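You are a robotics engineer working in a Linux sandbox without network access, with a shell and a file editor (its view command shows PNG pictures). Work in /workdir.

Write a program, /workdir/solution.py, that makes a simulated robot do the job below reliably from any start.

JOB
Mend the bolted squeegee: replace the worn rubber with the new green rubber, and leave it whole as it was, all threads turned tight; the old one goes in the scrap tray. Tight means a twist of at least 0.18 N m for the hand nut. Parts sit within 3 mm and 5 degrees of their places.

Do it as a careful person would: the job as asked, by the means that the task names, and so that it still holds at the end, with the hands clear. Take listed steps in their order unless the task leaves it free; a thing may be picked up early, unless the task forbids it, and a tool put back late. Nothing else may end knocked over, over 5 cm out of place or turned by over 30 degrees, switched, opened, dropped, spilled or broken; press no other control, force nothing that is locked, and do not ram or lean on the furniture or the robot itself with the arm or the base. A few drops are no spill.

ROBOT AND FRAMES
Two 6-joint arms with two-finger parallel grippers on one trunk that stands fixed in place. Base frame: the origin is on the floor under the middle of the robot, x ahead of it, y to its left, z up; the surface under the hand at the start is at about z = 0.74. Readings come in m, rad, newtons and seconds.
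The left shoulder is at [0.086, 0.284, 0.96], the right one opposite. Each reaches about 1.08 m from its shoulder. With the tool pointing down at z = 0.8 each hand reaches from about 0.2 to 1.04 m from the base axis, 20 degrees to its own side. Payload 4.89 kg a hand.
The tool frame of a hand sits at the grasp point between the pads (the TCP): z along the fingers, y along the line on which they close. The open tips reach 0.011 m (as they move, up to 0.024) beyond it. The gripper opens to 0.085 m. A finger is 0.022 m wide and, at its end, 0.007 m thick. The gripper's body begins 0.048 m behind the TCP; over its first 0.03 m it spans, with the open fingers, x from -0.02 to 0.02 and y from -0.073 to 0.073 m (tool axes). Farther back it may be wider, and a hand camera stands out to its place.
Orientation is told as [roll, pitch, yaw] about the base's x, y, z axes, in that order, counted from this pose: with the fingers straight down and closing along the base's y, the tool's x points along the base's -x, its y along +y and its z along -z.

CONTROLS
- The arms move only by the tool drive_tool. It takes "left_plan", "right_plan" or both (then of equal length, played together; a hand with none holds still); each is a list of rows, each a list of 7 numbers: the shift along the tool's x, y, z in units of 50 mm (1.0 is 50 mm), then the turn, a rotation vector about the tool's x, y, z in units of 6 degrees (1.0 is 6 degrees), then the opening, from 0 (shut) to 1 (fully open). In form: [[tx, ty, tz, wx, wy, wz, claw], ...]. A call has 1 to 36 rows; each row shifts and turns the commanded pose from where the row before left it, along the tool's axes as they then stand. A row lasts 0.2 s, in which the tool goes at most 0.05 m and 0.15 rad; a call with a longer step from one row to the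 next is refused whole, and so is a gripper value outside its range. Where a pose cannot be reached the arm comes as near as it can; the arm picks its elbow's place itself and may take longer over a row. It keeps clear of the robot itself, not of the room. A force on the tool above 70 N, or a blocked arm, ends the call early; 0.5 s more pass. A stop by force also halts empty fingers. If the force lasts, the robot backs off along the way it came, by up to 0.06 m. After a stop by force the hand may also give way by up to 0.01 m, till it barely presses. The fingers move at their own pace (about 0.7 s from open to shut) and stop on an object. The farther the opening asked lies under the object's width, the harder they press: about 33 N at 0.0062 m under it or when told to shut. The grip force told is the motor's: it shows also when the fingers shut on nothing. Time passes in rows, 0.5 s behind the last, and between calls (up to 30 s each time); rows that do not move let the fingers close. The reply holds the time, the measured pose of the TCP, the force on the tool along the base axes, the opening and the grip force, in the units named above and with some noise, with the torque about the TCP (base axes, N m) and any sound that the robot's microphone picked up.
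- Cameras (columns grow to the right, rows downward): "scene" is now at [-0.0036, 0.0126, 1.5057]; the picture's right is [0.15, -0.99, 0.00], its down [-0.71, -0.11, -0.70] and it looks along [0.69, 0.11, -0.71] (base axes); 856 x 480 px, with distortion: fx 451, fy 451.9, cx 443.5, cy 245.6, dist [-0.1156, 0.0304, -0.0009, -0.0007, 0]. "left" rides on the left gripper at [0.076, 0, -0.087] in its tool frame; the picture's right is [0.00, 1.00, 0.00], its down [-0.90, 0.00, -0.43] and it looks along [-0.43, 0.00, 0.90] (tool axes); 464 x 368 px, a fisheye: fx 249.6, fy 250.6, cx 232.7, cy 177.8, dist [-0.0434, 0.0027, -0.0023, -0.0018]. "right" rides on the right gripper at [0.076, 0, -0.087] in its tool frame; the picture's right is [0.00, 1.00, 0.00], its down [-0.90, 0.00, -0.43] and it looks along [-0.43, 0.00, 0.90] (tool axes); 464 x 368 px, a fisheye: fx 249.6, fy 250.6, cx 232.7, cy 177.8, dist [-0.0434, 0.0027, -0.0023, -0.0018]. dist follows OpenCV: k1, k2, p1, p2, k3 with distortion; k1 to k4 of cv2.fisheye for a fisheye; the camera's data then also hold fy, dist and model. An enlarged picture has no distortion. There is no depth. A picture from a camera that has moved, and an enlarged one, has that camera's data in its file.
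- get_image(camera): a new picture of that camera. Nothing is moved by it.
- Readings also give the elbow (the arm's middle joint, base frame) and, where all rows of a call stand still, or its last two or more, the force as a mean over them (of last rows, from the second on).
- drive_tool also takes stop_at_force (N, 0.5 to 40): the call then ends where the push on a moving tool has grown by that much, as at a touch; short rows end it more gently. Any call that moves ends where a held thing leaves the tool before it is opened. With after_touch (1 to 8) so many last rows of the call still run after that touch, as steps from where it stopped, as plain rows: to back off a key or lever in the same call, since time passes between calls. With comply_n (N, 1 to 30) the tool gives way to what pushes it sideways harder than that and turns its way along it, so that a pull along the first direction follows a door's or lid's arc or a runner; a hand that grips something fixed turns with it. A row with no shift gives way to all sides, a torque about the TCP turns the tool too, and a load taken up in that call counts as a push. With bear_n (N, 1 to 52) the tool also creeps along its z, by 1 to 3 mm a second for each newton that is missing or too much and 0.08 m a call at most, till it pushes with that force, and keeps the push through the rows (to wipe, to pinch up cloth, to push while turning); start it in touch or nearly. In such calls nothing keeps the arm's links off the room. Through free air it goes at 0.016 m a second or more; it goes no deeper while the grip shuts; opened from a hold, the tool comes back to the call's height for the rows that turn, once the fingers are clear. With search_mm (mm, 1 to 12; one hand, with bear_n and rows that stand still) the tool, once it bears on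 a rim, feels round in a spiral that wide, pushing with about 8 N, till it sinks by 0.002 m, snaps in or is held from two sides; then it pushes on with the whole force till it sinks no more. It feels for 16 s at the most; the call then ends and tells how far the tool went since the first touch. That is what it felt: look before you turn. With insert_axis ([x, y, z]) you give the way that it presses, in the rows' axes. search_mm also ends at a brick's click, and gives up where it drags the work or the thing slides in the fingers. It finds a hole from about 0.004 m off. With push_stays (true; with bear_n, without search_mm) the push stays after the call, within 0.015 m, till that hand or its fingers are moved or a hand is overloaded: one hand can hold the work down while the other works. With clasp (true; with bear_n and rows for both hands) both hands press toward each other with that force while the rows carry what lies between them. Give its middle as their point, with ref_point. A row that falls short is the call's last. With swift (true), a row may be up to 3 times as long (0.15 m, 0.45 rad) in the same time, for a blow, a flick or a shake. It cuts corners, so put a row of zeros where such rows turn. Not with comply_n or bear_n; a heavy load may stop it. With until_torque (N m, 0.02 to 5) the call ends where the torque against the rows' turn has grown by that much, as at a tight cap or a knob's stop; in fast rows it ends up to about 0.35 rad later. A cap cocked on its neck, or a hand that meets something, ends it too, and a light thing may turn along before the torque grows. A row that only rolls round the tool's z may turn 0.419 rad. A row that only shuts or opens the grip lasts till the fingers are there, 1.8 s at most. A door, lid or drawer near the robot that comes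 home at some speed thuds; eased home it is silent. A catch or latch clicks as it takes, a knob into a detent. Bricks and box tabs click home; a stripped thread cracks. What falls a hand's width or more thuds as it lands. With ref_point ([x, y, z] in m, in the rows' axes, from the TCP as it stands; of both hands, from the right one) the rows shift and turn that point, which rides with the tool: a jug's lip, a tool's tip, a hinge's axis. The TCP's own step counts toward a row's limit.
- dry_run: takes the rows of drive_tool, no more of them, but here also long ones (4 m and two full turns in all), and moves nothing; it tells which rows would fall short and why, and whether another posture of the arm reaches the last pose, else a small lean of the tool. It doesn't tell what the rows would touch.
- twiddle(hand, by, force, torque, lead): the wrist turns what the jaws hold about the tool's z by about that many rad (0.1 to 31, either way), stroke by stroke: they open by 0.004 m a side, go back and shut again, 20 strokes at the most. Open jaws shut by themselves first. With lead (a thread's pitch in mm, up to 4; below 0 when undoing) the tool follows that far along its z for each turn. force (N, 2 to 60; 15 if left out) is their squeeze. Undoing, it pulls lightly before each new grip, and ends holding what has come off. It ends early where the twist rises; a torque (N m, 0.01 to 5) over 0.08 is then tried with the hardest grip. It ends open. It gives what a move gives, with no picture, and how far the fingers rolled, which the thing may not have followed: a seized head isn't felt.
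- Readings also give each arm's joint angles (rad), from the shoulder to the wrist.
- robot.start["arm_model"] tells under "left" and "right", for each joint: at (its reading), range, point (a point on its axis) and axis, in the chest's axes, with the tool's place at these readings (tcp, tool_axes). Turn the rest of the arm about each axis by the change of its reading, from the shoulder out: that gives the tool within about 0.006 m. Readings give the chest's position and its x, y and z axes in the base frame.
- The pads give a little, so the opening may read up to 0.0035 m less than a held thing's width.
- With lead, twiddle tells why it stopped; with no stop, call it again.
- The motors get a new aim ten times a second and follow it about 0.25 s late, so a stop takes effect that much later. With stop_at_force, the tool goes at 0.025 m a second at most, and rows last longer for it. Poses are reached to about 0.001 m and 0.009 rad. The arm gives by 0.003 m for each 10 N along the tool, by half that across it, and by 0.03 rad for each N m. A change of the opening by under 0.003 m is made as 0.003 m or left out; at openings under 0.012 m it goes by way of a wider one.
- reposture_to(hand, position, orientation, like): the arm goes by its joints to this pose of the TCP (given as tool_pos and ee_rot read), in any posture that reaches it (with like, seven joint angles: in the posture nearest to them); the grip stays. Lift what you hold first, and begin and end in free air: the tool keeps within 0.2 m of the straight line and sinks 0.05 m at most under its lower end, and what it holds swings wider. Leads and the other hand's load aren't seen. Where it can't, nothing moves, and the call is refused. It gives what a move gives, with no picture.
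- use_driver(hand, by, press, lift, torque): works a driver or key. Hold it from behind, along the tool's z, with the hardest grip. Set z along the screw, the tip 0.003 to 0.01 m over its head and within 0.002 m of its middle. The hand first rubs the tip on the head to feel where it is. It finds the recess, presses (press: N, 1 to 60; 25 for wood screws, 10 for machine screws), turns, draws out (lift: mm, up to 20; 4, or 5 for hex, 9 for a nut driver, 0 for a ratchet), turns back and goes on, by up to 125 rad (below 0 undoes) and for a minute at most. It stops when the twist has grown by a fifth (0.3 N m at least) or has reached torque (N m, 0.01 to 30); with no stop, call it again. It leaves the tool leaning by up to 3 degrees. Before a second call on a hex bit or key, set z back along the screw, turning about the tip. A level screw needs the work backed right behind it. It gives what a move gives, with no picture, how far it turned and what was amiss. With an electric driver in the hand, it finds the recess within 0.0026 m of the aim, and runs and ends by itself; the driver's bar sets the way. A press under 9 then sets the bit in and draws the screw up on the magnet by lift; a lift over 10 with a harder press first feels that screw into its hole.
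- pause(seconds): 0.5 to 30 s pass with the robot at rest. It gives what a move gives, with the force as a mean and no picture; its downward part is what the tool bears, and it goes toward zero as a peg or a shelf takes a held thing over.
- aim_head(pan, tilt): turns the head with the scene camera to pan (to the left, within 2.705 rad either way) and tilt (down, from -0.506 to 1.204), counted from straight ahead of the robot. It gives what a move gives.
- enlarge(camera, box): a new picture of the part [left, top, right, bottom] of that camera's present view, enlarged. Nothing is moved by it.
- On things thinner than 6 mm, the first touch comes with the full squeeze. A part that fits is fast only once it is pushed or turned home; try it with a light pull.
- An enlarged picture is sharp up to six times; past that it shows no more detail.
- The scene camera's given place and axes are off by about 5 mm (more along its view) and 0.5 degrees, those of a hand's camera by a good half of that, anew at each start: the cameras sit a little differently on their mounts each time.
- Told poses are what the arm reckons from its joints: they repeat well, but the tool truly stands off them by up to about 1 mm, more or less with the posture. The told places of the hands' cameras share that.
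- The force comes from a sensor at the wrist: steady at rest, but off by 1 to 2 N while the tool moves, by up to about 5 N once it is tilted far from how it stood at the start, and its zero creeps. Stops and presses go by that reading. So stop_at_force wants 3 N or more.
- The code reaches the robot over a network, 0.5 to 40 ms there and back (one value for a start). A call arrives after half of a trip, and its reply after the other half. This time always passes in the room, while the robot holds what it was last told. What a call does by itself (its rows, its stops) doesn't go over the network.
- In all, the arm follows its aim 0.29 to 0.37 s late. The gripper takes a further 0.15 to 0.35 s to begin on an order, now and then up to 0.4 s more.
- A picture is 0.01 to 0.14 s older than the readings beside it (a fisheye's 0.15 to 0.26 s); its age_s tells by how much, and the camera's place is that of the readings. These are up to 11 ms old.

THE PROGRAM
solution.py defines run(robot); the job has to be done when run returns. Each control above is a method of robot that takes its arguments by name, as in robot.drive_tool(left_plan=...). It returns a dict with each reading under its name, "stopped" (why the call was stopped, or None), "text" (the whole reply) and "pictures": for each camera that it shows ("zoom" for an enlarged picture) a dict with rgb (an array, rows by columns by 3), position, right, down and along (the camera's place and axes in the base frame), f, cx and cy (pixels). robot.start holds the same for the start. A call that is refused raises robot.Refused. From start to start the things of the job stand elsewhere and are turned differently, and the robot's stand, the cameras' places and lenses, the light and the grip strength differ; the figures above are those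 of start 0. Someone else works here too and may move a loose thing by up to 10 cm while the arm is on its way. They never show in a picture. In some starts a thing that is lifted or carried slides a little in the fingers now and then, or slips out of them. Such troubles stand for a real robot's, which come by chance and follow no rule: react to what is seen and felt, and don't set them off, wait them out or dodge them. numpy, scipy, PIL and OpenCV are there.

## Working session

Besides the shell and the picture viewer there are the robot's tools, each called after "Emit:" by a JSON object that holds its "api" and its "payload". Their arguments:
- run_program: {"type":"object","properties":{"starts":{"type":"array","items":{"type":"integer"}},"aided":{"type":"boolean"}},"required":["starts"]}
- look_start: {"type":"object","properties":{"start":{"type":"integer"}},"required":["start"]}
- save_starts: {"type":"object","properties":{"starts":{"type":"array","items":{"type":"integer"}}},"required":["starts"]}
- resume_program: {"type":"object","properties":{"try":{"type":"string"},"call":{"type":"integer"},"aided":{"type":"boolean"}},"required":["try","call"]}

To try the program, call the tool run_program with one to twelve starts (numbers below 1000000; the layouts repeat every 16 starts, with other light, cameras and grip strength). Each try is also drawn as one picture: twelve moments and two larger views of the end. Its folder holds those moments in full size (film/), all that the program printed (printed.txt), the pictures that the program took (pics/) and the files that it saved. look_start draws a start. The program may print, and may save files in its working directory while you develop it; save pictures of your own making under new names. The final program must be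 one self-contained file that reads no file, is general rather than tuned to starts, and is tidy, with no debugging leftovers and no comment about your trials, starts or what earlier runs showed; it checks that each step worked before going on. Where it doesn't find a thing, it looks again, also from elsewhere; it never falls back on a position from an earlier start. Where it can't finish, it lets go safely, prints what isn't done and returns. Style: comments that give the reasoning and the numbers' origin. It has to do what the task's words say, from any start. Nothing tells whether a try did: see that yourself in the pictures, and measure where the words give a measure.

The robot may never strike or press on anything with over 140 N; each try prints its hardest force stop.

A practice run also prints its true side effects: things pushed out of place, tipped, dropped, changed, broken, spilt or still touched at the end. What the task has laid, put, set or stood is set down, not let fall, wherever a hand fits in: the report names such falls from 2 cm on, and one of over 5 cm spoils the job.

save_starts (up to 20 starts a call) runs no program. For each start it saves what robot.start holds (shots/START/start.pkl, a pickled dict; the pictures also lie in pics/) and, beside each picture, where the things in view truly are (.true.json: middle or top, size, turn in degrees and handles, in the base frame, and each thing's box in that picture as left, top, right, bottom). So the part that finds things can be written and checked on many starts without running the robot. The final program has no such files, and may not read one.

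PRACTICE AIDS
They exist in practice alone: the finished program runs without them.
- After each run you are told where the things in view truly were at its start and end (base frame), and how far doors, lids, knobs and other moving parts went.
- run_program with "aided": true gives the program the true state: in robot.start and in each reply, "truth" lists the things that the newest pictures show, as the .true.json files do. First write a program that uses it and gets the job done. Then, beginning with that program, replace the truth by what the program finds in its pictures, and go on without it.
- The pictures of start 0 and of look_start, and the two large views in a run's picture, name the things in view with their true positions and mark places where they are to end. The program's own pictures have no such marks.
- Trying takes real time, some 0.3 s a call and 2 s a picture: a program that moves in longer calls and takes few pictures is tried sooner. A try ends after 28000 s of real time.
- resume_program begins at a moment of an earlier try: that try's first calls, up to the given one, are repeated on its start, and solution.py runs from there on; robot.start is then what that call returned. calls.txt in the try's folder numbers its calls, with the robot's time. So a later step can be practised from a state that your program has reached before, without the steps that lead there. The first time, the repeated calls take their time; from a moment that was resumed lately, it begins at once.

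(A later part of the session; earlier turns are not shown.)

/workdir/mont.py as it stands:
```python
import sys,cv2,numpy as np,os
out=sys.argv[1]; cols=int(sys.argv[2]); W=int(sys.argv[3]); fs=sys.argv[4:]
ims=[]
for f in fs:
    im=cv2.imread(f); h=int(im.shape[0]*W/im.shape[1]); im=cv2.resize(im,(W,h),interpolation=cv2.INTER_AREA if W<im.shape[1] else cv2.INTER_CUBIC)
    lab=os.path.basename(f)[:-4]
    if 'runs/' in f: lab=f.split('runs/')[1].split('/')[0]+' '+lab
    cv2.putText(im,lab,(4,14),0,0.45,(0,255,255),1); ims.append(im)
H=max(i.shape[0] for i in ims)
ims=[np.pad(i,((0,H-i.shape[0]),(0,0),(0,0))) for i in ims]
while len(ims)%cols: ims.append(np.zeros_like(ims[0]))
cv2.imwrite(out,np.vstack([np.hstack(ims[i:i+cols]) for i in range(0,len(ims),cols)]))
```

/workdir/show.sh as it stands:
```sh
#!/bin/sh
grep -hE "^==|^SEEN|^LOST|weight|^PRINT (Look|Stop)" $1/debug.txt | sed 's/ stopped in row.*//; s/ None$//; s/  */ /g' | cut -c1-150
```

Emit:
{"api": "run_program", "payload": {"starts": [0,1,2,3,5,7,8,10,12,13,14,15], "aided": true}}

```text
start 0: the program ran to its end; ended at 2099 s after 1102 calls; force stops 0; side effects: none; picture: runs/025_start0/film.png
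truly, at the start (base frame, m): squeegee handle middle [0.73, 0.096, 0.758], turned -135.0 degrees; green rubber middle [0.863, 0.429, 0.765], turned -108.0 degrees; clamp bar middle [0.71, 0.116, 0.76], turned -135.0 degrees; hand nut middle [0.762, 0.169, 0.773], turned -135.0 degrees; hand nut middle [0.71, 0.116, 0.773], turned -135.0 degrees; hand nut middle [0.657, 0.063, 0.773], turned -135.0 degrees; worn rubber middle [0.702, 0.124, 0.751], turned -135.0 degrees; scrap tray top [0.841, -0.184, 0.744], turned -84.0 degrees; scrap tray middle [0.841, -0.184, 0.755], turned -84.0 degrees; folded teal t-shirt middle [0.655, -0.579, 0.792], turned -90.0 degrees; folded teal t-shirt middle [0.662, -0.573, 0.771], turned -89.0 degrees; folded teal t-shirt middle [0.654, -0.581, 0.75], turned -91.0 degrees; spares board middle [0.863, 0.429, 0.75], turned -108.0 degrees
truly, at the end (base frame, m): squeegee handle middle [0.738, 0.087, 0.758], turned -137.0 degrees; green rubber middle [0.711, 0.115, 0.751], turned -137.0 degrees; clamp bar middle [0.717, 0.107, 0.76], turned -137.0 degrees; hand nut middle [0.772, 0.159, 0.773], turned 45.0 degrees; hand nut middle [0.714, 0.069, 0.765], turned 131.0 degrees; hand nut middle [0.569, -0.019, 0.748], turned 30.0 degrees; worn rubber middle [0.835, -0.187, 0.748], turned -83.0 degrees; scrap tray top [0.833, -0.186, 0.744], turned -83.0 degrees; folded teal t-shirt middle [0.655, -0.579, 0.792], turned -90.0 degrees; folded teal t-shirt middle [0.662, -0.573, 0.771], turned -89.0 degrees; folded teal t-shirt middle [0.654, -0.581, 0.75], turned -91.0 degrees; spares board middle [0.864, 0.429, 0.75], turned -108.0 degrees
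Stopped: cannot make out the hand nut 2.
Not done: put on and tighten hand nut 2; put on and tighten hand nut 3; take the hands away.

start 1: the program ran to its end; ended at 763 s after 408 calls; force stops 0; side effects: none; picture: runs/025_start1/film.png
truly, at the start (base frame, m): squeegee handle middle [0.904, 0.218, 0.758], turned -98.0 degrees; green rubber middle [0.911, 0.569, 0.765], turned -123.0 degrees; clamp bar middle [0.876, 0.222, 0.76], turned -98.0 degrees; hand nut middle [0.886, 0.297, 0.773], turned -98.0 degrees; hand nut middle [0.876, 0.222, 0.773], turned -98.0 degrees; hand nut middle [0.866, 0.148, 0.773], turned -98.0 degrees; worn rubber middle [0.865, 0.224, 0.751], turned -98.0 degrees; scrap tray top [0.97, -0.127, 0.744], turned -90.0 degrees; spares board middle [0.911, 0.569, 0.75], turned -123.0 degrees; scrap tray middle [0.97, -0.127, 0.755], turned -90.0 degrees
truly, at the end (base frame, m): squeegee handle middle [0.908, 0.219, 0.758], turned -99.0 degrees; green rubber middle [0.911, 0.569, 0.765], turned -123.0 degrees; clamp bar middle [0.67, 0.551, 0.745], turned -90.0 degrees; hand nut middle [0.836, 0.311, 0.753], turned 125.0 degrees; hand nut middle [0.77, 0.217, 0.748], turned 64.0 degrees; hand nut middle [0.839, 0.051, 0.748], turned 66.0 degrees; worn rubber middle [0.87, 0.225, 0.766], turned -99.0 degrees; scrap tray top [0.97, -0.127, 0.744], turned -90.0 degrees; folded teal t-shirt middle [0.755, -0.529, 0.792], turned -90.0 degrees; folded teal t-shirt middle [0.762, -0.523, 0.771], turned -89.0 degrees; folded teal t-shirt middle [0.754, -0.531, 0.75], turned -91.0 degrees
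Stopped: the left arm was stopped on its way: stopped in row 5 (left hand): the arm was blocked (forearm on something outside); the commanded pose is now the measured one.
Not done: put the worn rubber in the scrap tray; put on the green rubber; put on the clamp bar; put on and tighten hand nut 1; put on and tighten hand nut 2; put on and tighten hand nut 3; take the hands away.

start 2: the program ran to its end; ended at 5868 s after 2731 calls; force stops 0; side effects: none; picture: runs/025_start2/film.png
truly, at the start (base frame, m): squeegee handle middle [0.828, 0.097, 0.758], turned -140.0 degrees; green rubber middle [0.984, 0.442, 0.765], turned -103.0 degrees; clamp bar middle [0.809, 0.119, 0.76], turned -140.0 degrees; hand nut middle [0.867, 0.167, 0.773], turned -140.0 degrees; hand nut middle [0.809, 0.119, 0.773], turned -140.0 degrees; hand nut middle [0.752, 0.07, 0.773], turned -140.0 degrees; worn rubber middle [0.802, 0.127, 0.751], turned -140.0 degrees; scrap tray top [0.912, -0.209, 0.744], turned -93.0 degrees; scrap tray middle [0.912, -0.209, 0.755], turned -93.0 degrees
truly, at the end (base frame, m): 
Stopped: cannot get the hand nut 1 to its place.
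Not done: put on and tighten hand nut 1; put on and tighten hand nut 2; put on and tighten hand nut 3; take the hands away.

start 3: the program ran to its end; ended at 1538 s after 896 calls; force stops 0; side effects: none; picture: runs/025_start3/film.png
truly, at the start (base frame, m): squeegee handle middle [0.915, 0.25, 0.758], turned -73.0 degrees; green rubber middle [0.872, 0.538, 0.765], turned -72.0 degrees; clamp bar middle [0.887, 0.242, 0.76], turned -73.0 degrees; hand nut middle [0.865, 0.313, 0.773], turned -73.0 degrees; hand nut middle [0.887, 0.242, 0.773], turned -73.0 degrees; hand nut middle [0.909, 0.17, 0.773], turned -73.0 degrees; worn rubber middle [0.877, 0.238, 0.751], turned -73.0 degrees; scrap tray top [0.886, -0.069, 0.744], turned -101.0 degrees; spares board middle [0.872, 0.538, 0.75], turned -72.0 degrees; scrap tray middle [0.886, -0.069, 0.755], turned -101.0 degrees
truly, at the end (base frame, m): squeegee handle middle [0.909, 0.25, 0.758], turned -70.0 degrees; green rubber middle [0.874, 0.311, 0.768], turned -70.0 degrees; clamp bar middle [0.731, 0.47, 0.745], turned -90.0 degrees; hand nut middle [0.767, 0.293, 0.748], turned 94.0 degrees; hand nut middle [0.783, 0.21, 0.748], turned 92.0 degrees; hand nut middle [0.832, 0.138, 0.748], turned 70.0 degrees; worn rubber middle [0.878, -0.073, 0.748], turned -100.0 degrees; scrap tray top [0.878, -0.069, 0.744], turned -99.0 degrees; folded teal t-shirt middle [0.705, -0.529, 0.792], turned -90.0 degrees; folded teal t-shirt middle [0.712, -0.523, 0.771], turned -89.0 degrees; folded teal t-shirt middle [0.704, -0.531, 0.75], turned -91.0 degrees; spares board middle [0.871, 0.539, 0.75], turned -72.0 degrees
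Stopped: cannot get the green rubber to its place.
Not done: put on the green rubber; put on the clamp bar; put on and tighten hand nut 1; put on and tighten hand nut 2; put on and tighten hand nut 3; take the hands away.

start 5: the program ran to its end; ended at 889 s after 492 calls; force stops 0; side effects: none; picture: runs/025_start5/film.png
truly, at the start (base frame, m): squeegee handle middle [0.697, 0.201, 0.758], turned -136.0 degrees; green rubber middle [0.834, 0.498, 0.765], turned -76.0 degrees; clamp bar middle [0.677, 0.222, 0.76], turned -136.0 degrees; hand nut middle [0.731, 0.274, 0.773], turned -136.0 degrees; hand nut middle [0.677, 0.222, 0.773], turned -136.0 degrees; hand nut middle [0.623, 0.17, 0.773], turned -136.0 degrees; worn rubber middle [0.669, 0.23, 0.751], turned -136.0 degrees; scrap tray top [0.835, -0.116, 0.744], turned -88.0 degrees; scrap tray middle [0.835, -0.116, 0.755], turned -88.0 degrees
truly, at the end (base frame, m): squeegee handle middle [0.696, 0.201, 0.758], turned -135.0 degrees; green rubber middle [0.834, 0.498, 0.765], turned -76.0 degrees; clamp bar middle [0.531, 0.49, 0.745], turned -91.0 degrees; hand nut middle [0.651, 0.359, 0.748], turned 29.0 degrees; hand nut middle [0.579, 0.29, 0.748], turned 28.0 degrees; hand nut middle [0.539, 0.088, 0.748], turned 27.0 degrees; worn rubber middle [0.751, -0.215, 0.744], turned -90.0 degrees; scrap tray top [0.835, -0.116, 0.744], turned -88.0 degrees; folded teal t-shirt middle [0.655, -0.529, 0.792], turned -90.0 degrees; folded teal t-shirt middle [0.662, -0.523, 0.771], turned -89.0 degrees; folded teal t-shirt middle [0.654, -0.531, 0.75], turned -91.0 degrees; spares board middle [0.834, 0.498, 0.75], turned -76.0 degrees
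Stopped: cannot make out the worn rubber.
Not done: put the worn rubber in the scrap tray; put on the green rubber; put on the clamp bar; put on and tighten hand nut 1; put on and tighten hand nut 2; put on and tighten hand nut 3; take the hands away.

start 7: the program ran to its end; ended at 943 s after 538 calls; force stops 0; side effects: none; picture: runs/025_start7/film.png
truly, at the start (base frame, m): squeegee handle middle [0.837, 0.044, 0.758], turned -109.0 degrees; green rubber middle [0.908, 0.365, 0.765], turned -87.0 degrees; clamp bar middle [0.81, 0.053, 0.76], turned -109.0 degrees; hand nut middle [0.834, 0.124, 0.773], turned -109.0 degrees; hand nut middle [0.81, 0.053, 0.773], turned -109.0 degrees; hand nut middle [0.786, -0.018, 0.773], turned -109.0 degrees; worn rubber middle [0.8, 0.057, 0.751], turned -109.0 degrees; scrap tray top [0.982, -0.309, 0.744], turned -83.0 degrees; scrap tray middle [0.982, -0.309, 0.755], turned -83.0 degrees; folded teal t-shirt middle [0.755, -0.679, 0.792], turned -90.0 degrees
truly, at the end (base frame, m): squeegee handle middle [0.836, 0.046, 0.758], turned -107.0 degrees; green rubber middle [0.908, 0.365, 0.765], turned -87.0 degrees; clamp bar middle [0.641, 0.259, 0.745], turned -90.0 degrees; hand nut middle [0.731, 0.159, 0.748], turned 54.0 degrees; hand nut middle [0.701, 0.079, 0.748], turned 54.0 degrees; hand nut middle [0.729, -0.11, 0.748], turned 56.0 degrees; worn rubber middle [0.909, -0.449, 0.744], turned -86.0 degrees; scrap tray top [0.982, -0.309, 0.744], turned -83.0 degrees; folded teal t-shirt middle [0.755, -0.679, 0.792], turned -90.0 degrees; folded teal t-shirt middle [0.762, -0.673, 0.771], turned -89.0 degrees; folded teal t-shirt middle [0.754, -0.681, 0.75],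 turned -91.0 degrees
Stopped: cannot make out the worn rubber.
Not done: put the worn rubber in the scrap tray; put on the green rubber; put on the clamp bar; put on and tighten hand nut 1; put on and tighten hand nut 2; put on and tighten hand nut 3; take the hands away.

start 8: the program ran to its end; ended at 1051 s after 574 calls; force stops 0; side effects: none; picture: runs/025_start8/film.png
truly, at the start (base frame, m): squeegee handle middle [0.901, 0.208, 0.758], turned -64.0 degrees; green rubber middle [0.983, 0.509, 0.765], turned -106.0 degrees; clamp bar middle [0.876, 0.195, 0.76], turned -64.0 degrees; hand nut middle [0.842, 0.263, 0.773], turned -64.0 degrees; hand nut middle [0.876, 0.195, 0.773], turned -64.0 degrees; hand nut middle [0.909, 0.128, 0.773], turned -64.0 degrees; worn rubber middle [0.866, 0.191, 0.751], turned -64.0 degrees; scrap tray top [0.995, -0.092, 0.744], turned -105.0 degrees
truly, at the end (base frame, m): squeegee handle middle [0.904, 0.212, 0.758], turned -62.0 degrees; green rubber middle [0.983, 0.509, 0.765], turned -106.0 degrees; clamp bar middle [0.721, 0.4, 0.745], turned -90.0 degrees; hand nut middle [0.811, 0.369, 0.748], turned 99.0 degrees; hand nut middle [0.769, 0.15, 0.748], turned 100.0 degrees; hand nut middle [0.809, 0.071, 0.748], turned 102.0 degrees; worn rubber middle [0.885, -0.12, 0.744], turned -107.0 degrees; scrap tray top [0.985, -0.091, 0.744], turned -105.0 degrees; folded teal t-shirt middle [0.805, -0.529, 0.792], turned -90.0 degrees; folded teal t-shirt middle [0.812, -0.523, 0.771], turned -89.0 degrees; folded teal t-shirt middle [0.804, -0.531, 0.75], turned -91.0 degrees
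Stopped: cannot make out the worn rubber.
Not done: put the worn rubber in the scrap tray; put on the green rubber; put on the clamp bar; put on and tighten hand nut 1; put on and tighten hand nut 2; put on and tighten hand nut 3; take the hands away.

start 10: the program ran to its end; ended at 950 s after 514 calls; force stops 1, the hardest at 70 N; side effects: none; picture: runs/025_start10/film.png
truly, at the start (base frame, m): squeegee handle middle [0.783, 0.102, 0.758], turned -86.0 degrees; green rubber middle [0.952, 0.454, 0.765], turned -115.0 degrees; clamp bar middle [0.754, 0.1, 0.76], turned -86.0 degrees; hand nut middle [0.749, 0.175, 0.773], turned -86.0 degrees; hand nut middle [0.754, 0.1, 0.773], turned -86.0 degrees; hand nut middle [0.76, 0.025, 0.773], turned -86.0 degrees; worn rubber middle [0.743, 0.099, 0.751], turned -86.0 degrees; scrap tray top [0.926, -0.225, 0.744], turned -99.0 degrees
truly, at the end (base frame, m): squeegee handle middle [0.785, 0.103, 0.758], turned -82.0 degrees; green rubber middle [0.746, 0.098, 0.751], turned -82.0 degrees; clamp bar middle [0.757, 0.1, 0.76], turned -82.0 degrees; hand nut middle [0.591, 0.805, 0.753], turned 79.0 degrees; hand nut middle [0.65, 0.1, 0.748], turned 79.0 degrees; hand nut middle [0.77, -0.079, 0.748], turned 74.0 degrees; worn rubber middle [0.926, -0.23, 0.748], turned -99.0 degrees; scrap tray top [0.926, -0.225, 0.744], turned -99.0 degrees; folded teal t-shirt middle [0.755, -0.629, 0.792], turned -90.0 degrees; folded teal t-shirt middle [0.762, -0.623, 0.771], turned -89.0 degrees; folded teal t-shirt middle [0.754, -0.631, 0.75], turned -91.0 degrees
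Stopped: cannot find the hand nut 1.
Not done: put on and tighten hand nut 1; put on and tighten hand nut 2; put on and tighten hand nut 3; take the hands away.

start 12: the program ran to its end; ended at 1008 s after 573 calls; force stops 0; side effects: none; picture: runs/025_start12/film.png
truly, at the start (base frame, m): squeegee handle middle [0.842, 0.129, 0.758], turned -38.0 degrees; green rubber middle [0.891, 0.414, 0.765], turned -103.0 degrees; clamp bar middle [0.825, 0.106, 0.76], turned -38.0 degrees; hand nut middle [0.765, 0.152, 0.773], turned -38.0 degrees; hand nut middle [0.825, 0.106, 0.773], turned -38.0 degrees; hand nut middle [0.884, 0.06, 0.773], turned -38.0 degrees; worn rubber middle [0.818, 0.097, 0.751], turned -38.0 degrees; scrap tray top [0.9, -0.208, 0.744], turned -96.0 degrees; scrap tray middle [0.9, -0.208, 0.755], turned -96.0 degrees; spares board middle [0.891, 0.414, 0.75], turned -103.0 degrees
truly, at the end (base frame, m): squeegee handle middle [0.841, 0.131, 0.758], turned -38.0 degrees; green rubber middle [0.891, 0.414, 0.765], turned -103.0 degrees; clamp bar middle [0.69, 0.35, 0.745], turned -90.0 degrees; hand nut middle [0.71, 0.082, 0.748], turned 126.0 degrees; hand nut middle [0.78, -0.001, 0.748], turned 127.0 degrees; hand nut middle [0.782, -0.073, 0.748], turned 132.0 degrees; worn rubber middle [0.793, -0.227, 0.744], turned -96.0 degrees; scrap tray top [0.902, -0.208, 0.744], turned -96.0 degrees; folded teal t-shirt middle [0.655, -0.629, 0.792], turned -90.0 degrees; folded teal t-shirt middle [0.662, -0.623, 0.771], turned -89.0 degrees; folded teal t-shirt middle [0.654, -0.631, 0.75], turned -91.0 degrees
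Stopped: cannot make out the worn rubber.
Not done: put the worn rubber in the scrap tray; put on the green rubber; put on the clamp bar; put on and tighten hand nut 1; put on and tighten hand nut 2; put on and tighten hand nut 3; take the hands away.

start 13: the program ran to its end; ended at 4560 s after 2185 calls; force stops 0; side effects: none; picture: runs/025_start13/film.png
truly, at the start (base frame, m): squeegee handle middle [0.784, 0.157, 0.758], turned -131.0 degrees; green rubber middle [0.89, 0.46, 0.765], turned -98.0 degrees; clamp bar middle [0.763, 0.175, 0.76], turned -131.0 degrees; hand nut middle [0.812, 0.232, 0.773], turned -131.0 degrees; hand nut middle [0.763, 0.175, 0.773], turned -131.0 degrees; hand nut middle [0.713, 0.119, 0.773], turned -131.0 degrees; worn rubber middle [0.755, 0.183, 0.751], turned -131.0 degrees; scrap tray top [0.855, -0.161, 0.744], turned -78.0 degrees; scrap tray middle [0.855, -0.161, 0.755], turned -78.0 degrees; spares board middle [0.89, 0.46, 0.75], turned -98.0 degrees; folded teal t-shirt middle [0.705, -0.579, 0.792], turned -90.0 degrees; folded teal t-shirt middle [0.712, -0.573, 0.771], turned -89.0 degrees
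truly, at the end (base frame, m): squeegee handle middle [0.805, 0.158, 0.758], turned -140.0 degrees; green rubber middle [0.781, 0.188, 0.751], turned -141.0 degrees; clamp bar middle [0.788, 0.18, 0.76], turned -140.0 degrees; hand nut middle [0.844, 0.228, 0.773], turned -6.0 degrees; hand nut middle [0.708, 0.27, 0.748], turned 30.0 degrees; hand nut middle [0.64, 0.03, 0.748], turned 35.0 degrees; worn rubber middle [0.855, -0.163, 0.748], turned -78.0 degrees; scrap tray top [0.855, -0.162, 0.744], turned -78.0 degrees; folded teal t-shirt middle [0.705, -0.579, 0.792], turned -90.0 degrees; folded teal t-shirt middle [0.712, -0.573, 0.771], turned -89.0 degrees; folded teal t-shirt middle [0.704, -0.581, 0.75], turned -91.0 degrees; spares board middle [0.892, 0.465, 0.75], turned -100.0 degrees
Stopped: cannot get the hand nut 2 to its place.
Not done: put on and tighten hand nut 2; put on and tighten hand nut 3; take the hands away.

start 14: the program ran to its end; ended at 1058 s after 598 calls; force stops 0; side effects: none; picture: runs/025_start14/film.png
truly, at the start (base frame, m): squeegee handle middle [0.888, 0.199, 0.758], turned -85.0 degrees; green rubber middle [0.805, 0.475, 0.765], turned -87.0 degrees; clamp bar middle [0.86, 0.197, 0.76], turned -85.0 degrees; hand nut middle [0.854, 0.272, 0.773], turned -85.0 degrees; hand nut middle [0.86, 0.197, 0.773], turned -85.0 degrees; hand nut middle [0.866, 0.122, 0.773], turned -85.0 degrees; worn rubber middle [0.849, 0.196, 0.751], turned -85.0 degrees; scrap tray top [0.843, -0.104, 0.744], turned -95.0 degrees; spares board middle [0.805, 0.475, 0.75], turned -87.0 degrees; scrap tray middle [0.843, -0.104, 0.755], turned -95.0 degrees
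truly, at the end (base frame, m): squeegee handle middle [0.892, 0.203, 0.758], turned -84.0 degrees; green rubber middle [0.805, 0.475, 0.765], turned -87.0 degrees; clamp bar middle [0.56, 0.47, 0.745], turned -90.0 degrees; hand nut middle [0.749, 0.23, 0.748], turned 80.0 degrees; hand nut middle [0.759, 0.15, 0.748], turned 82.0 degrees; hand nut middle [0.719, 0.071, 0.748], turned 80.0 degrees; worn rubber middle [0.744, -0.232, 0.744], turned -96.0 degrees; scrap tray top [0.846, -0.103, 0.744], turned -94.0 degrees; folded teal t-shirt middle [0.655, -0.529, 0.792], turned -90.0 degrees; folded teal t-shirt middle [0.662, -0.523, 0.771], turned -89.0 degrees; folded teal t-shirt middle [0.654, -0.531, 0.75], turned -91.0 degrees; spares board middle [0.805, 0.475, 0.75], turned -87.0 degrees
Stopped: cannot make out the worn rubber.
Not done: put the worn rubber in the scrap tray; put on the green rubber; put on the clamp bar; put on and tighten hand nut 1; put on and tighten hand nut 2; put on and tighten hand nut 3; take the hands away.

start 15: the program ran to its end; ended at 1562 s after 853 calls; force stops 0; side effects: none; picture: runs/025_start15/film.png
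truly, at the start (base frame, m): squeegee handle middle [0.815, 0.215, 0.758], turned -137.0 degrees; green rubber middle [0.848, 0.57, 0.765], turned -112.0 degrees; clamp bar middle [0.796, 0.236, 0.76], turned -137.0 degrees; hand nut middle [0.851, 0.287, 0.773], turned -137.0 degrees; hand nut middle [0.796, 0.236, 0.773], turned -137.0 degrees; hand nut middle [0.741, 0.184, 0.773], turned -137.0 degrees; worn rubber middle [0.788, 0.244, 0.751], turned -137.0 degrees; scrap tray top [0.9, -0.121, 0.744], turned -92.0 degrees; spares board middle [0.848, 0.57, 0.75], turned -112.0 degrees; scrap tray middle [0.9, -0.121, 0.755], turned -92.0 degrees
truly, at the end (base frame, m): squeegee handle middle [0.826, 0.214, 0.758], turned -134.0 degrees; green rubber middle [0.797, 0.241, 0.751], turned -133.0 degrees; clamp bar middle [0.804, 0.234, 0.76], turned -133.0 degrees; hand nut middle [0.857, 0.288, 0.773], turned 123.0 degrees; hand nut middle [0.805, 0.234, 0.773], turned 59.0 degrees; hand nut middle [0.753, 0.18, 0.773], turned 55.0 degrees; worn rubber middle [0.901, -0.123, 0.748], turned -91.0 degrees; scrap tray top [0.901, -0.121, 0.744], turned -92.0 degrees; folded teal t-shirt middle [0.655, -0.529, 0.792], turned -90.0 degrees; folded teal t-shirt middle [0.662, -0.523, 0.771], turned -89.0 degrees; folded teal t-shirt middle [0.654, -0.531, 0.75], turned -91.0 degrees; spares board middle [0.848, 0.57, 0.75], turned -112.0 degrees
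The squeegee is mended.
```

```bash
cd /workdir; for s in 1 5 12; do echo "### $s"; ./show.sh runs/025_start$s | sed -n '/== put the worn/,$p' | grep -v weight | tail -12; done; tail -5 runs/025_start1/calls.txt | cut -c1-200; tail -40 runs/025_start5/debug.txt | grep fit | cut -c1-110 | head -14
```

```text
### 1
== put the worn rubber in the scrap tray 666.8
LOST INJ worn rubber 684.2 [0.87 0.23 0.81] 
SEEN worn rubber rel [ -0. -10. 6.] 0 pitch 1 roll 3 | off [-2. 0.4 0.4] true tilt 0 fit 105
LOST INJ worn rubber 709.0 [0.87 0.23 0.81] 
SEEN worn rubber rel [ 0. -6. 23.] 0 pitch 0 roll 59 | off [-1.3 0.7 -0.4] true tilt 58 fit 115
LOST the fingers met something beside the worn rubber 727.5 [0.83 0.23 0.79]
SEEN worn rubber rel [ 0. -4. 24.] 0 pitch 0 roll 66 | off [-2.6 0.9 -0.5] true tilt 58 fit 116
PRINT Stopped: the left arm was stopped on its way:
### 5
SEEN worn rubber rel [229. 330. 0.] 45 pitch 0 roll 0 | off [-2.6 1.4 0.4] true tilt 0 fit 98
LOST the worn rubber was slid along, to make room for the fingers 727.6 [ 0.75 -0.22 0.77] 
PRINT Looking for the worn rubber.
PRINT Looking for the worn rubber.
PRINT Looking for the worn rubber.
PRINT Looking for the worn rubber.
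PRINT Looking for the worn rubber.
PRINT Looking for the worn rubber.
PRINT Looking for the worn rubber.
PRINT Looking for the worn rubber.
SEEN worn rubber rel [243. 359. 0.] 44 pitch 0 roll 0 | off [-11.9 -11.6 0.4] true tilt 0 fit 169
PRINT Stopped: cannot make out the worn rubber.
### 12
SEEN worn rubber rel [ 222. -420. 0.] -53 pitch 0 roll 0 | off [-1.5 0.9 -0.2] true tilt 0 fit 115
LOST INJ worn rubber 854.9 [ 0.81 -0.19 0.81] 
PRINT Looking for the worn rubber.
PRINT Looking for the worn rubber.
PRINT Looking for the worn rubber.
PRINT Looking for the worn rubber.
PRINT Looking for the worn rubber.
PRINT Looking for the worn rubber.
PRINT Looking for the worn rubber.
PRINT Looking for the worn rubber.
SEEN worn rubber rel [ 198. -276. 0.] -59 pitch 0 roll 0 | off [-24.8 4. -0.2] true tilt 0 fit 188
PRINT Stopped: cannot make out the worn rubber.
404 757.8 s drive_tool
405 758.7 s drive_tool
406 760.4 s drive_tool
407 761.2 s drive_tool
408 762.5 s drive_tool
  fit137 worn rubber n2 share 0.10  [ 760.44 -239.01  726.71] yaw -93.33 tilt 28.8
  fit138 worn rubber n2 share 0.48  [ 759.34 -215.81  738.24] yaw -94.78 tilt 15.1
  fit139 worn rubber n2 share 0.54  [ 758.78 -216.63  738.44] yaw -94.51 tilt 6.6
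  fit140 worn rubber n2 share 0.06  [ 752.61 -291.74  740.01] yaw -94.14 tilt 9.9
  fit141 worn rubber n2 share 0.24  [ 753.38 -215.49  767.08] yaw -91.95 tilt 31.7
  fit142 worn rubber n2 share 0.42  [ 759.38 -215.57  738.7 ] yaw -94.80 tilt 18.0
  fit143 worn rubber n2 share 0.59  [ 758.38 -217.02  737.97] yaw -94.12 tilt 7.5
  fit144 worn rubber n2 share 0.59  [ 758.38 -217.02  737.97] yaw -94.12 tilt 7.5
  fit145 worn rubber n2 share 0.55  [ 758.28 -215.87  739.76] yaw -94.88 tilt 4.0
  fit146 worn rubber n2 share 0.02  [ 757.87 -243.65  730.93] yaw -94.97 tilt 7.0
  fit147 worn rubber n2 share 0.51  [ 759.27 -216.63  737.11] yaw -94.86 tilt 13.0
  fit148 worn rubber n2 share 0.57  [ 758.4  -217.1   737.95] yaw -94.07 tilt 7.1
  fit149 worn rubber n2 share 0.19  [ 755.28 -263.69  746.03] yaw -95.87 tilt 24.4
  fit150 worn rubber n2 share 0.23  [ 754.31 -215.94  768.2 ] yaw -91.86 tilt 29.0
```

```bash
cd /workdir && python mont.py /tmp/m.jpg 1 1100 runs/025_start5/fit148.jpg runs/025_start12/fit186.jpg runs/025_start1/fit116.jpg; ls runs/025_start1/film | tr '\n' ' '; tail -30 runs/025_start12/debug.txt | grep fit | cut -c1-110 | head -9
```

```text
00_0s.png 01_34s.png 02_56s.png 03_98s.png 04_129s.png 05_182s.png 06_230s.png 07_324s.png 08_401s.png 09_556s.png 10_652s.png 11_763s.png   fit165 worn rubber n2 share 0.02  [ 802.96 -275.95  769.99] yaw -95.51 tilt 63.2
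  fit166 worn rubber n2 share 0.33  [ 813.61 -230.79  745.33] yaw -95.73 tilt 18.3
  fit167 worn rubber n2 share 0.33  [ 814.14 -229.95  744.51] yaw -96.63 tilt 13.7
  fit168 worn rubber n2 share 0.04  [ 792.46 -304.62  769.93] yaw -103.42 tilt 35.3
  fit169 worn rubber n2 share 0.32  [ 814.13 -229.98  744.5 ] yaw -96.65 tilt 13.5
  fit170 worn rubber n2 share 0.30  [ 804.81 -228.68  752.85] yaw -89.09 tilt 8.2
  fit171 worn rubber n2 share 0.33  [ 813.37 -230.32  745.23] yaw -95.70 tilt 17.9
  fit172 worn rubber n2 share 0.33  [ 813.37 -230.32  745.23] yaw -95.70 tilt 17.9
  fit173 worn rubber n2 share 0.35  [ 813.27 -230.04  744.84] yaw -95.68 tilt 16.9
```

View /tmp/m.jpg

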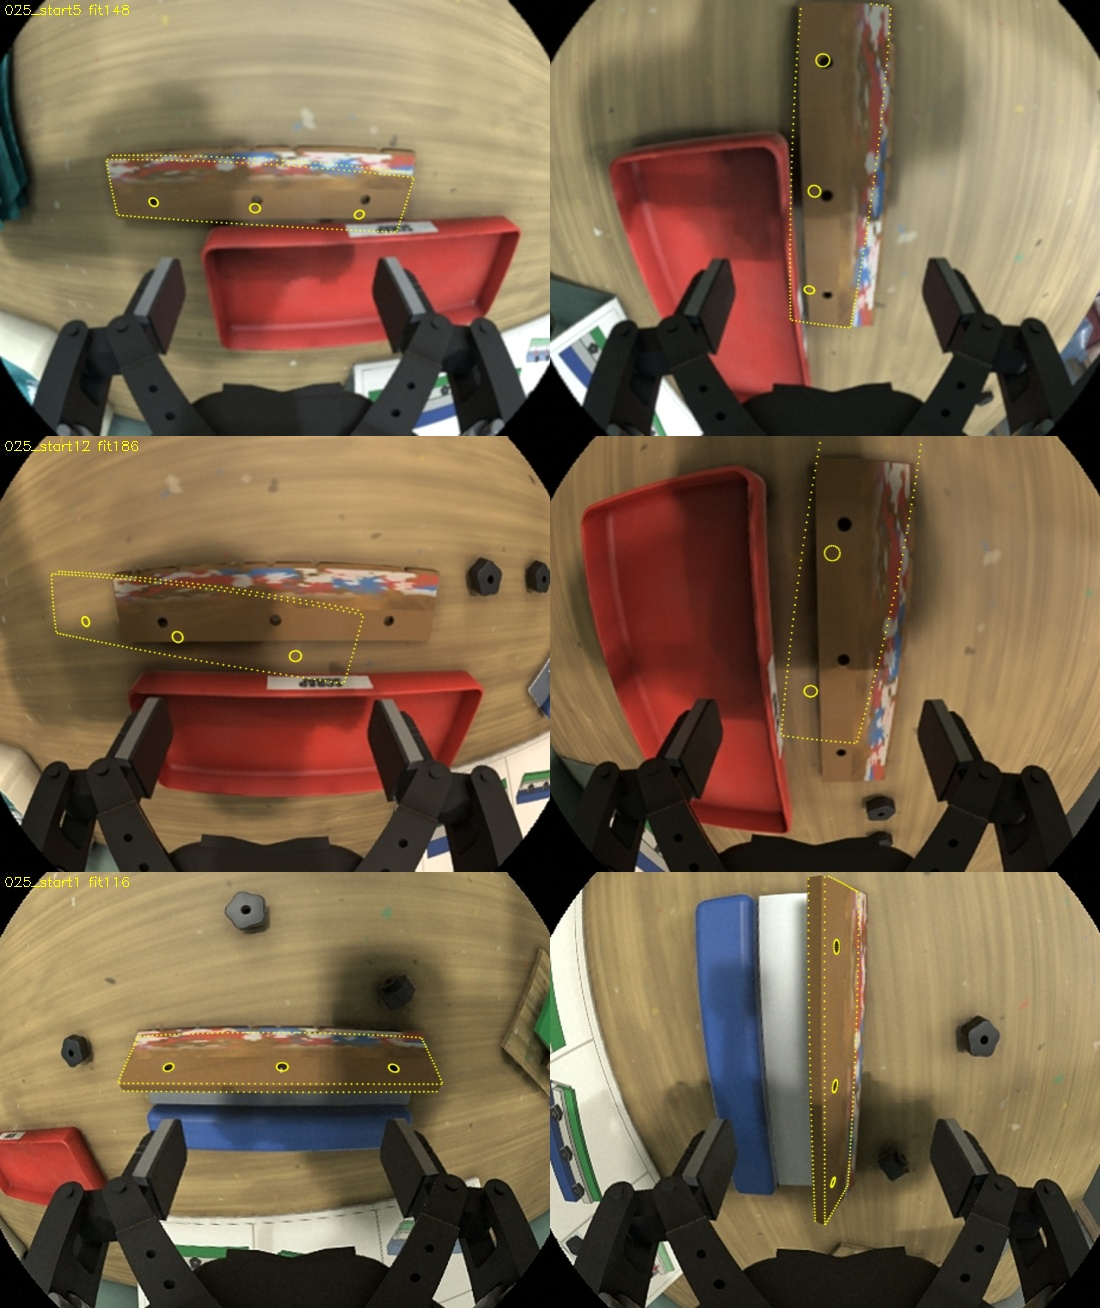

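```bash
cd /workdir && echo "### 3"; ./show.sh runs/025_start3 | sed -n '/== put on the green/,$p' | grep -v weight | sed -n '1,14p' | cut -c1-125; for s in 10 2 13; do echo "### $s"; ./show.sh runs/025_start$s | sed -n '/== put on and tighten hand nut 1/,$p' | grep -v "weight\|Looking" | head -11| cut -c1-125; done; grep -B3 -A3 -i "70 N\|above 70\|over 70" runs/025_start10/debug.txt | cut -c1-170 | head
```

```text
### 3
== put on the green rubber 600.6
SEEN green rubber rel [-285. 71. 20.] 1 pitch 0 roll 0 | off [ 0.6 -0.2 0.5] true tilt 0 fit 160
LOST INJ green rubber 1062.9 [0.87 0.26 0.81] 
SEEN green rubber rel [-61. 6. 28.] 1 pitch 0 roll -57 | off [ 0.4 -0.7 0.3] true tilt 57 fit 171
LOST the fingers met something beside the green rubber 1090.3 [0.9 0.32 0.79]
SEEN green rubber rel [-60. 12. 25.] 1 pitch -1 roll -46 | off [ 0.3 -0.3 1. ] true tilt 45 fit 181
LOST the fingers met something beside the green rubber 1109.6 [0.91 0.28 0.79]
SEEN green rubber rel [-59. 13. 25.] 0 pitch -1 roll -44 | off [ 0.8 -0.4 0.1] true tilt 43 fit 182
LOST the fingers met something beside the green rubber 1128.2 [0.89 0.35 0.79]
SEEN green rubber rel [-60. 13. 25.] 0 pitch 0 roll -44 | off [ 0.8 -0.6 0.3] true tilt 43 fit 183
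LOST the green rubber was slid along, to make room for the fingers 1151.8 [0.89 0.35 0.79] 
SEEN green rubber rel [-69. 12. 25.] 1 pitch -1 roll -44 | off [ 0.4 -0.3 0.2] true tilt 44 fit 193
LOST the fingers met something beside the green rubber 1170.3 [0.9 0.32 0.79]
SEEN green rubber rel [-68. 11. 25.] 1 pitch 0 roll -44 | off [ 0.4 -0.2 -0.1] true tilt 44 fit 194
### 10
== put on and tighten hand nut 1 859.3
SEEN hand nut 1 rel [-162. 11. 0.] 3 pitch 0 roll 0 | off [0.6 1.7 0.3] true tilt 0 fit 114
LOST INJ hand nut 1 886.5 [0.74 0.17 0.82] 
SEEN hand nut 1 rel [-53. 28. 0.] -98 pitch 0 roll 0 | off [-126.2 -54.2 0.3] true tilt 0 fit 133
PRINT Stopped: cannot find the hand nut 1.
### 2
== put on and tighten hand nut 1 1114.7
SEEN hand nut 1 rel [-168. -183. 0.] -71 pitch -22 roll -1 | off [-1.2 -2.2 5.2] true tilt 90 fit 205
LOST the fingers did not close on the hand nut 1 1146.5 [0.81 0.37 0.77] 
SEEN hand nut 1 rel [-178. -174. -2.] -37 pitch -4 roll 18 | off [-0.5 -2.2 6.9] true tilt 90 fit 212
LOST the fingers did not close on the hand nut 1 1180.3 [0.82 0.37 0.77] 
SEEN hand nut 1 rel [-185. -172. 1.] -47 pitch -24 roll 0 | off [-0.8 -1.7 4.5] true tilt 90 fit 213
LOST the fingers did not close on the hand nut 1 1200.2 [0.83 0.37 0.77] 
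SEEN hand nut 1 rel [-186. -181. 5.] -66 pitch 35 roll -10 | off [ 2.7 -1.6 1. ] true tilt 90 fit 233
LOST the fingers did not close on the hand nut 1 1268.4 [0.82 0.38 0.77] 
SEEN hand nut 1 rel [-176. -179. 6.] -68 pitch 20 roll 19 | off [3.6 1. 0.2] true tilt 90 fit 234
LOST the fingers did not close on the hand nut 1 1289.4 [0.82 0.38 0.77] 
### 13
== put on and tighten hand nut 1 928.9
SEEN hand nut 1 rel [ -69. -105. 0.] 0 pitch 0 roll 0 | off [ 0.1 -0.6 0.4] true tilt 0 fit 154
LOST INJ hand nut 1 953.5 [0.79 0.25 0.82] 
SEEN hand nut 1 rel [-66. -81. -3.] 102 pitch -5 roll 4 | off [-0.2 -0.8 3.4] true tilt 180 fit 164
LOST the hand nut 1 was laid flat, to be taken squarely 1000.2 [0.7 0.32 0.8 ] 
SEEN hand nut 1 rel [ -70. -120. -4.] 94 pitch 2 roll -4 | off [-0.1 -0.7 4.1] true tilt 180 fit 166
LOST the hand nut 1 was laid flat, to be taken squarely 1036.5 [0.71 0.31 0.8 ] 
SEEN hand nut 1 rel [ -71. -120. -3.] 96 pitch 0 roll 0 | off [ 0.6 -1.4 3.8] true tilt 180 fit 168
LOST INJ hand nut 1 1064.3 [0.73 0.29 0.81] 
SEEN hand nut 1 rel [-73. -99. -3.] 103 pitch 0 roll 0 | no truth fit 170
LOST the fingers did not close on hand nut 1 1100.6 [0.81 0.24 0.8 ] 
```

```bash
cd /workdir && grep -h -A400 "INJ" runs/025_start*/debug.txt | awk '/LOST INJ/{f=1;next} f&&/^SEEN/{print; f=0}' | sed 's/  */ /g; s/rel //; s/ fit.*//; s/true //; s/| off.*\]//' | grep -v "pitch 0 roll 0 *tilt 0" | sort | cut -c6-90
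```

```text
clamp bar [ -36. -142. 10.] 29 pitch 5 roll 0  tilt 5
clamp bar [ -7. -23. 13.] 4 pitch 1 roll 11  tilt 11
clamp bar [-79. -62. 15.] -2 pitch -8 roll 0  tilt 8
green rubber [ 1. -10. 26.] 0 pitch 0 roll 23  tilt 22
green rubber [ 1. -9. 26.] 0 pitch 0 roll 23  tilt 22
green rubber [-100. -86. 5.] 6 pitch -3 roll -1  tilt 3
green rubber [-108. 87. 14.] 0 pitch 0 roll -36  tilt 36
green rubber [-185. 27. 14.] -3 pitch 8 roll 0  tilt 7
green rubber [-225. -67. 18.] 25 pitch -9 roll -1  tilt 9
green rubber [-226. -66. 18.] 25 pitch -9 roll -1  tilt 9
green rubber [-227. -66. 18.] 24 pitch -9 roll -1  tilt 10
green rubber [-275. -101. 18.] 29 pitch -9 roll -1  tilt 9
green rubber [-61. 6. 28.] 1 pitch 0 roll -57  tilt 57
hand nut 1 [ -63. -118. -3.] 3 pitch 0 roll 0 | no truth
hand nut 1 [ -78. -114. -4.] -34 pitch 0 roll 0  tilt 180
hand nut 1 [-66. -81. -3.] 102 pitch -5 roll 4  tilt 180
hand nut 1 [-73. -99. -3.] 103 pitch 0 roll 0 | no truth
hand nut 2 [ 15. -59. -3.] 127 pitch 0 roll 0  tilt 180
hand nut 2 [ 17. -60. 0.] 123 pitch 0 roll 0  tilt 180
hand nut 2 [ 29. -92. -4.] 135 pitch 0 roll 4  tilt 180
hand nut 2 [29. 34. 0.] -46 pitch 0 roll 0  tilt 91
worn rubber [ -0. -10. 6.] 0 pitch 1 roll 3  tilt 0
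worn rubber [ -0. -11. 6.] 0 pitch 0 roll 3  tilt 0
worn rubber [ -0. -11. 7.] 0 pitch 0 roll 6  tilt 0
worn rubber [ -0. -12. 6.] 1 pitch 0 roll 4  tilt 0
worn rubber [ -0. -13. 6.] 1 pitch 0 roll 4  tilt 0
worn rubber [ -0. -165. 10.] -24 pitch 0 roll 26  tilt 25
worn rubber [ 0. -13. 6.] 1 pitch 0 roll 5  tilt 0
worn rubber [ 0. -6. 23.] 0 pitch 0 roll 59  tilt 58
worn rubber [ 22. -139. 10.] -6 pitch 0 roll 25  tilt 24
worn rubber [ 6. -31. 4.] 3 pitch 0 roll 11  tilt 9
worn rubber [111. 89. 18.] 15 pitch -5 roll -20  tilt 20
worn rubber [54. 30. 30.] 9 pitch -6 roll 1  tilt 6
worn rubber [64. 37. 29.] 11 pitch -6 roll 2  tilt 6
```

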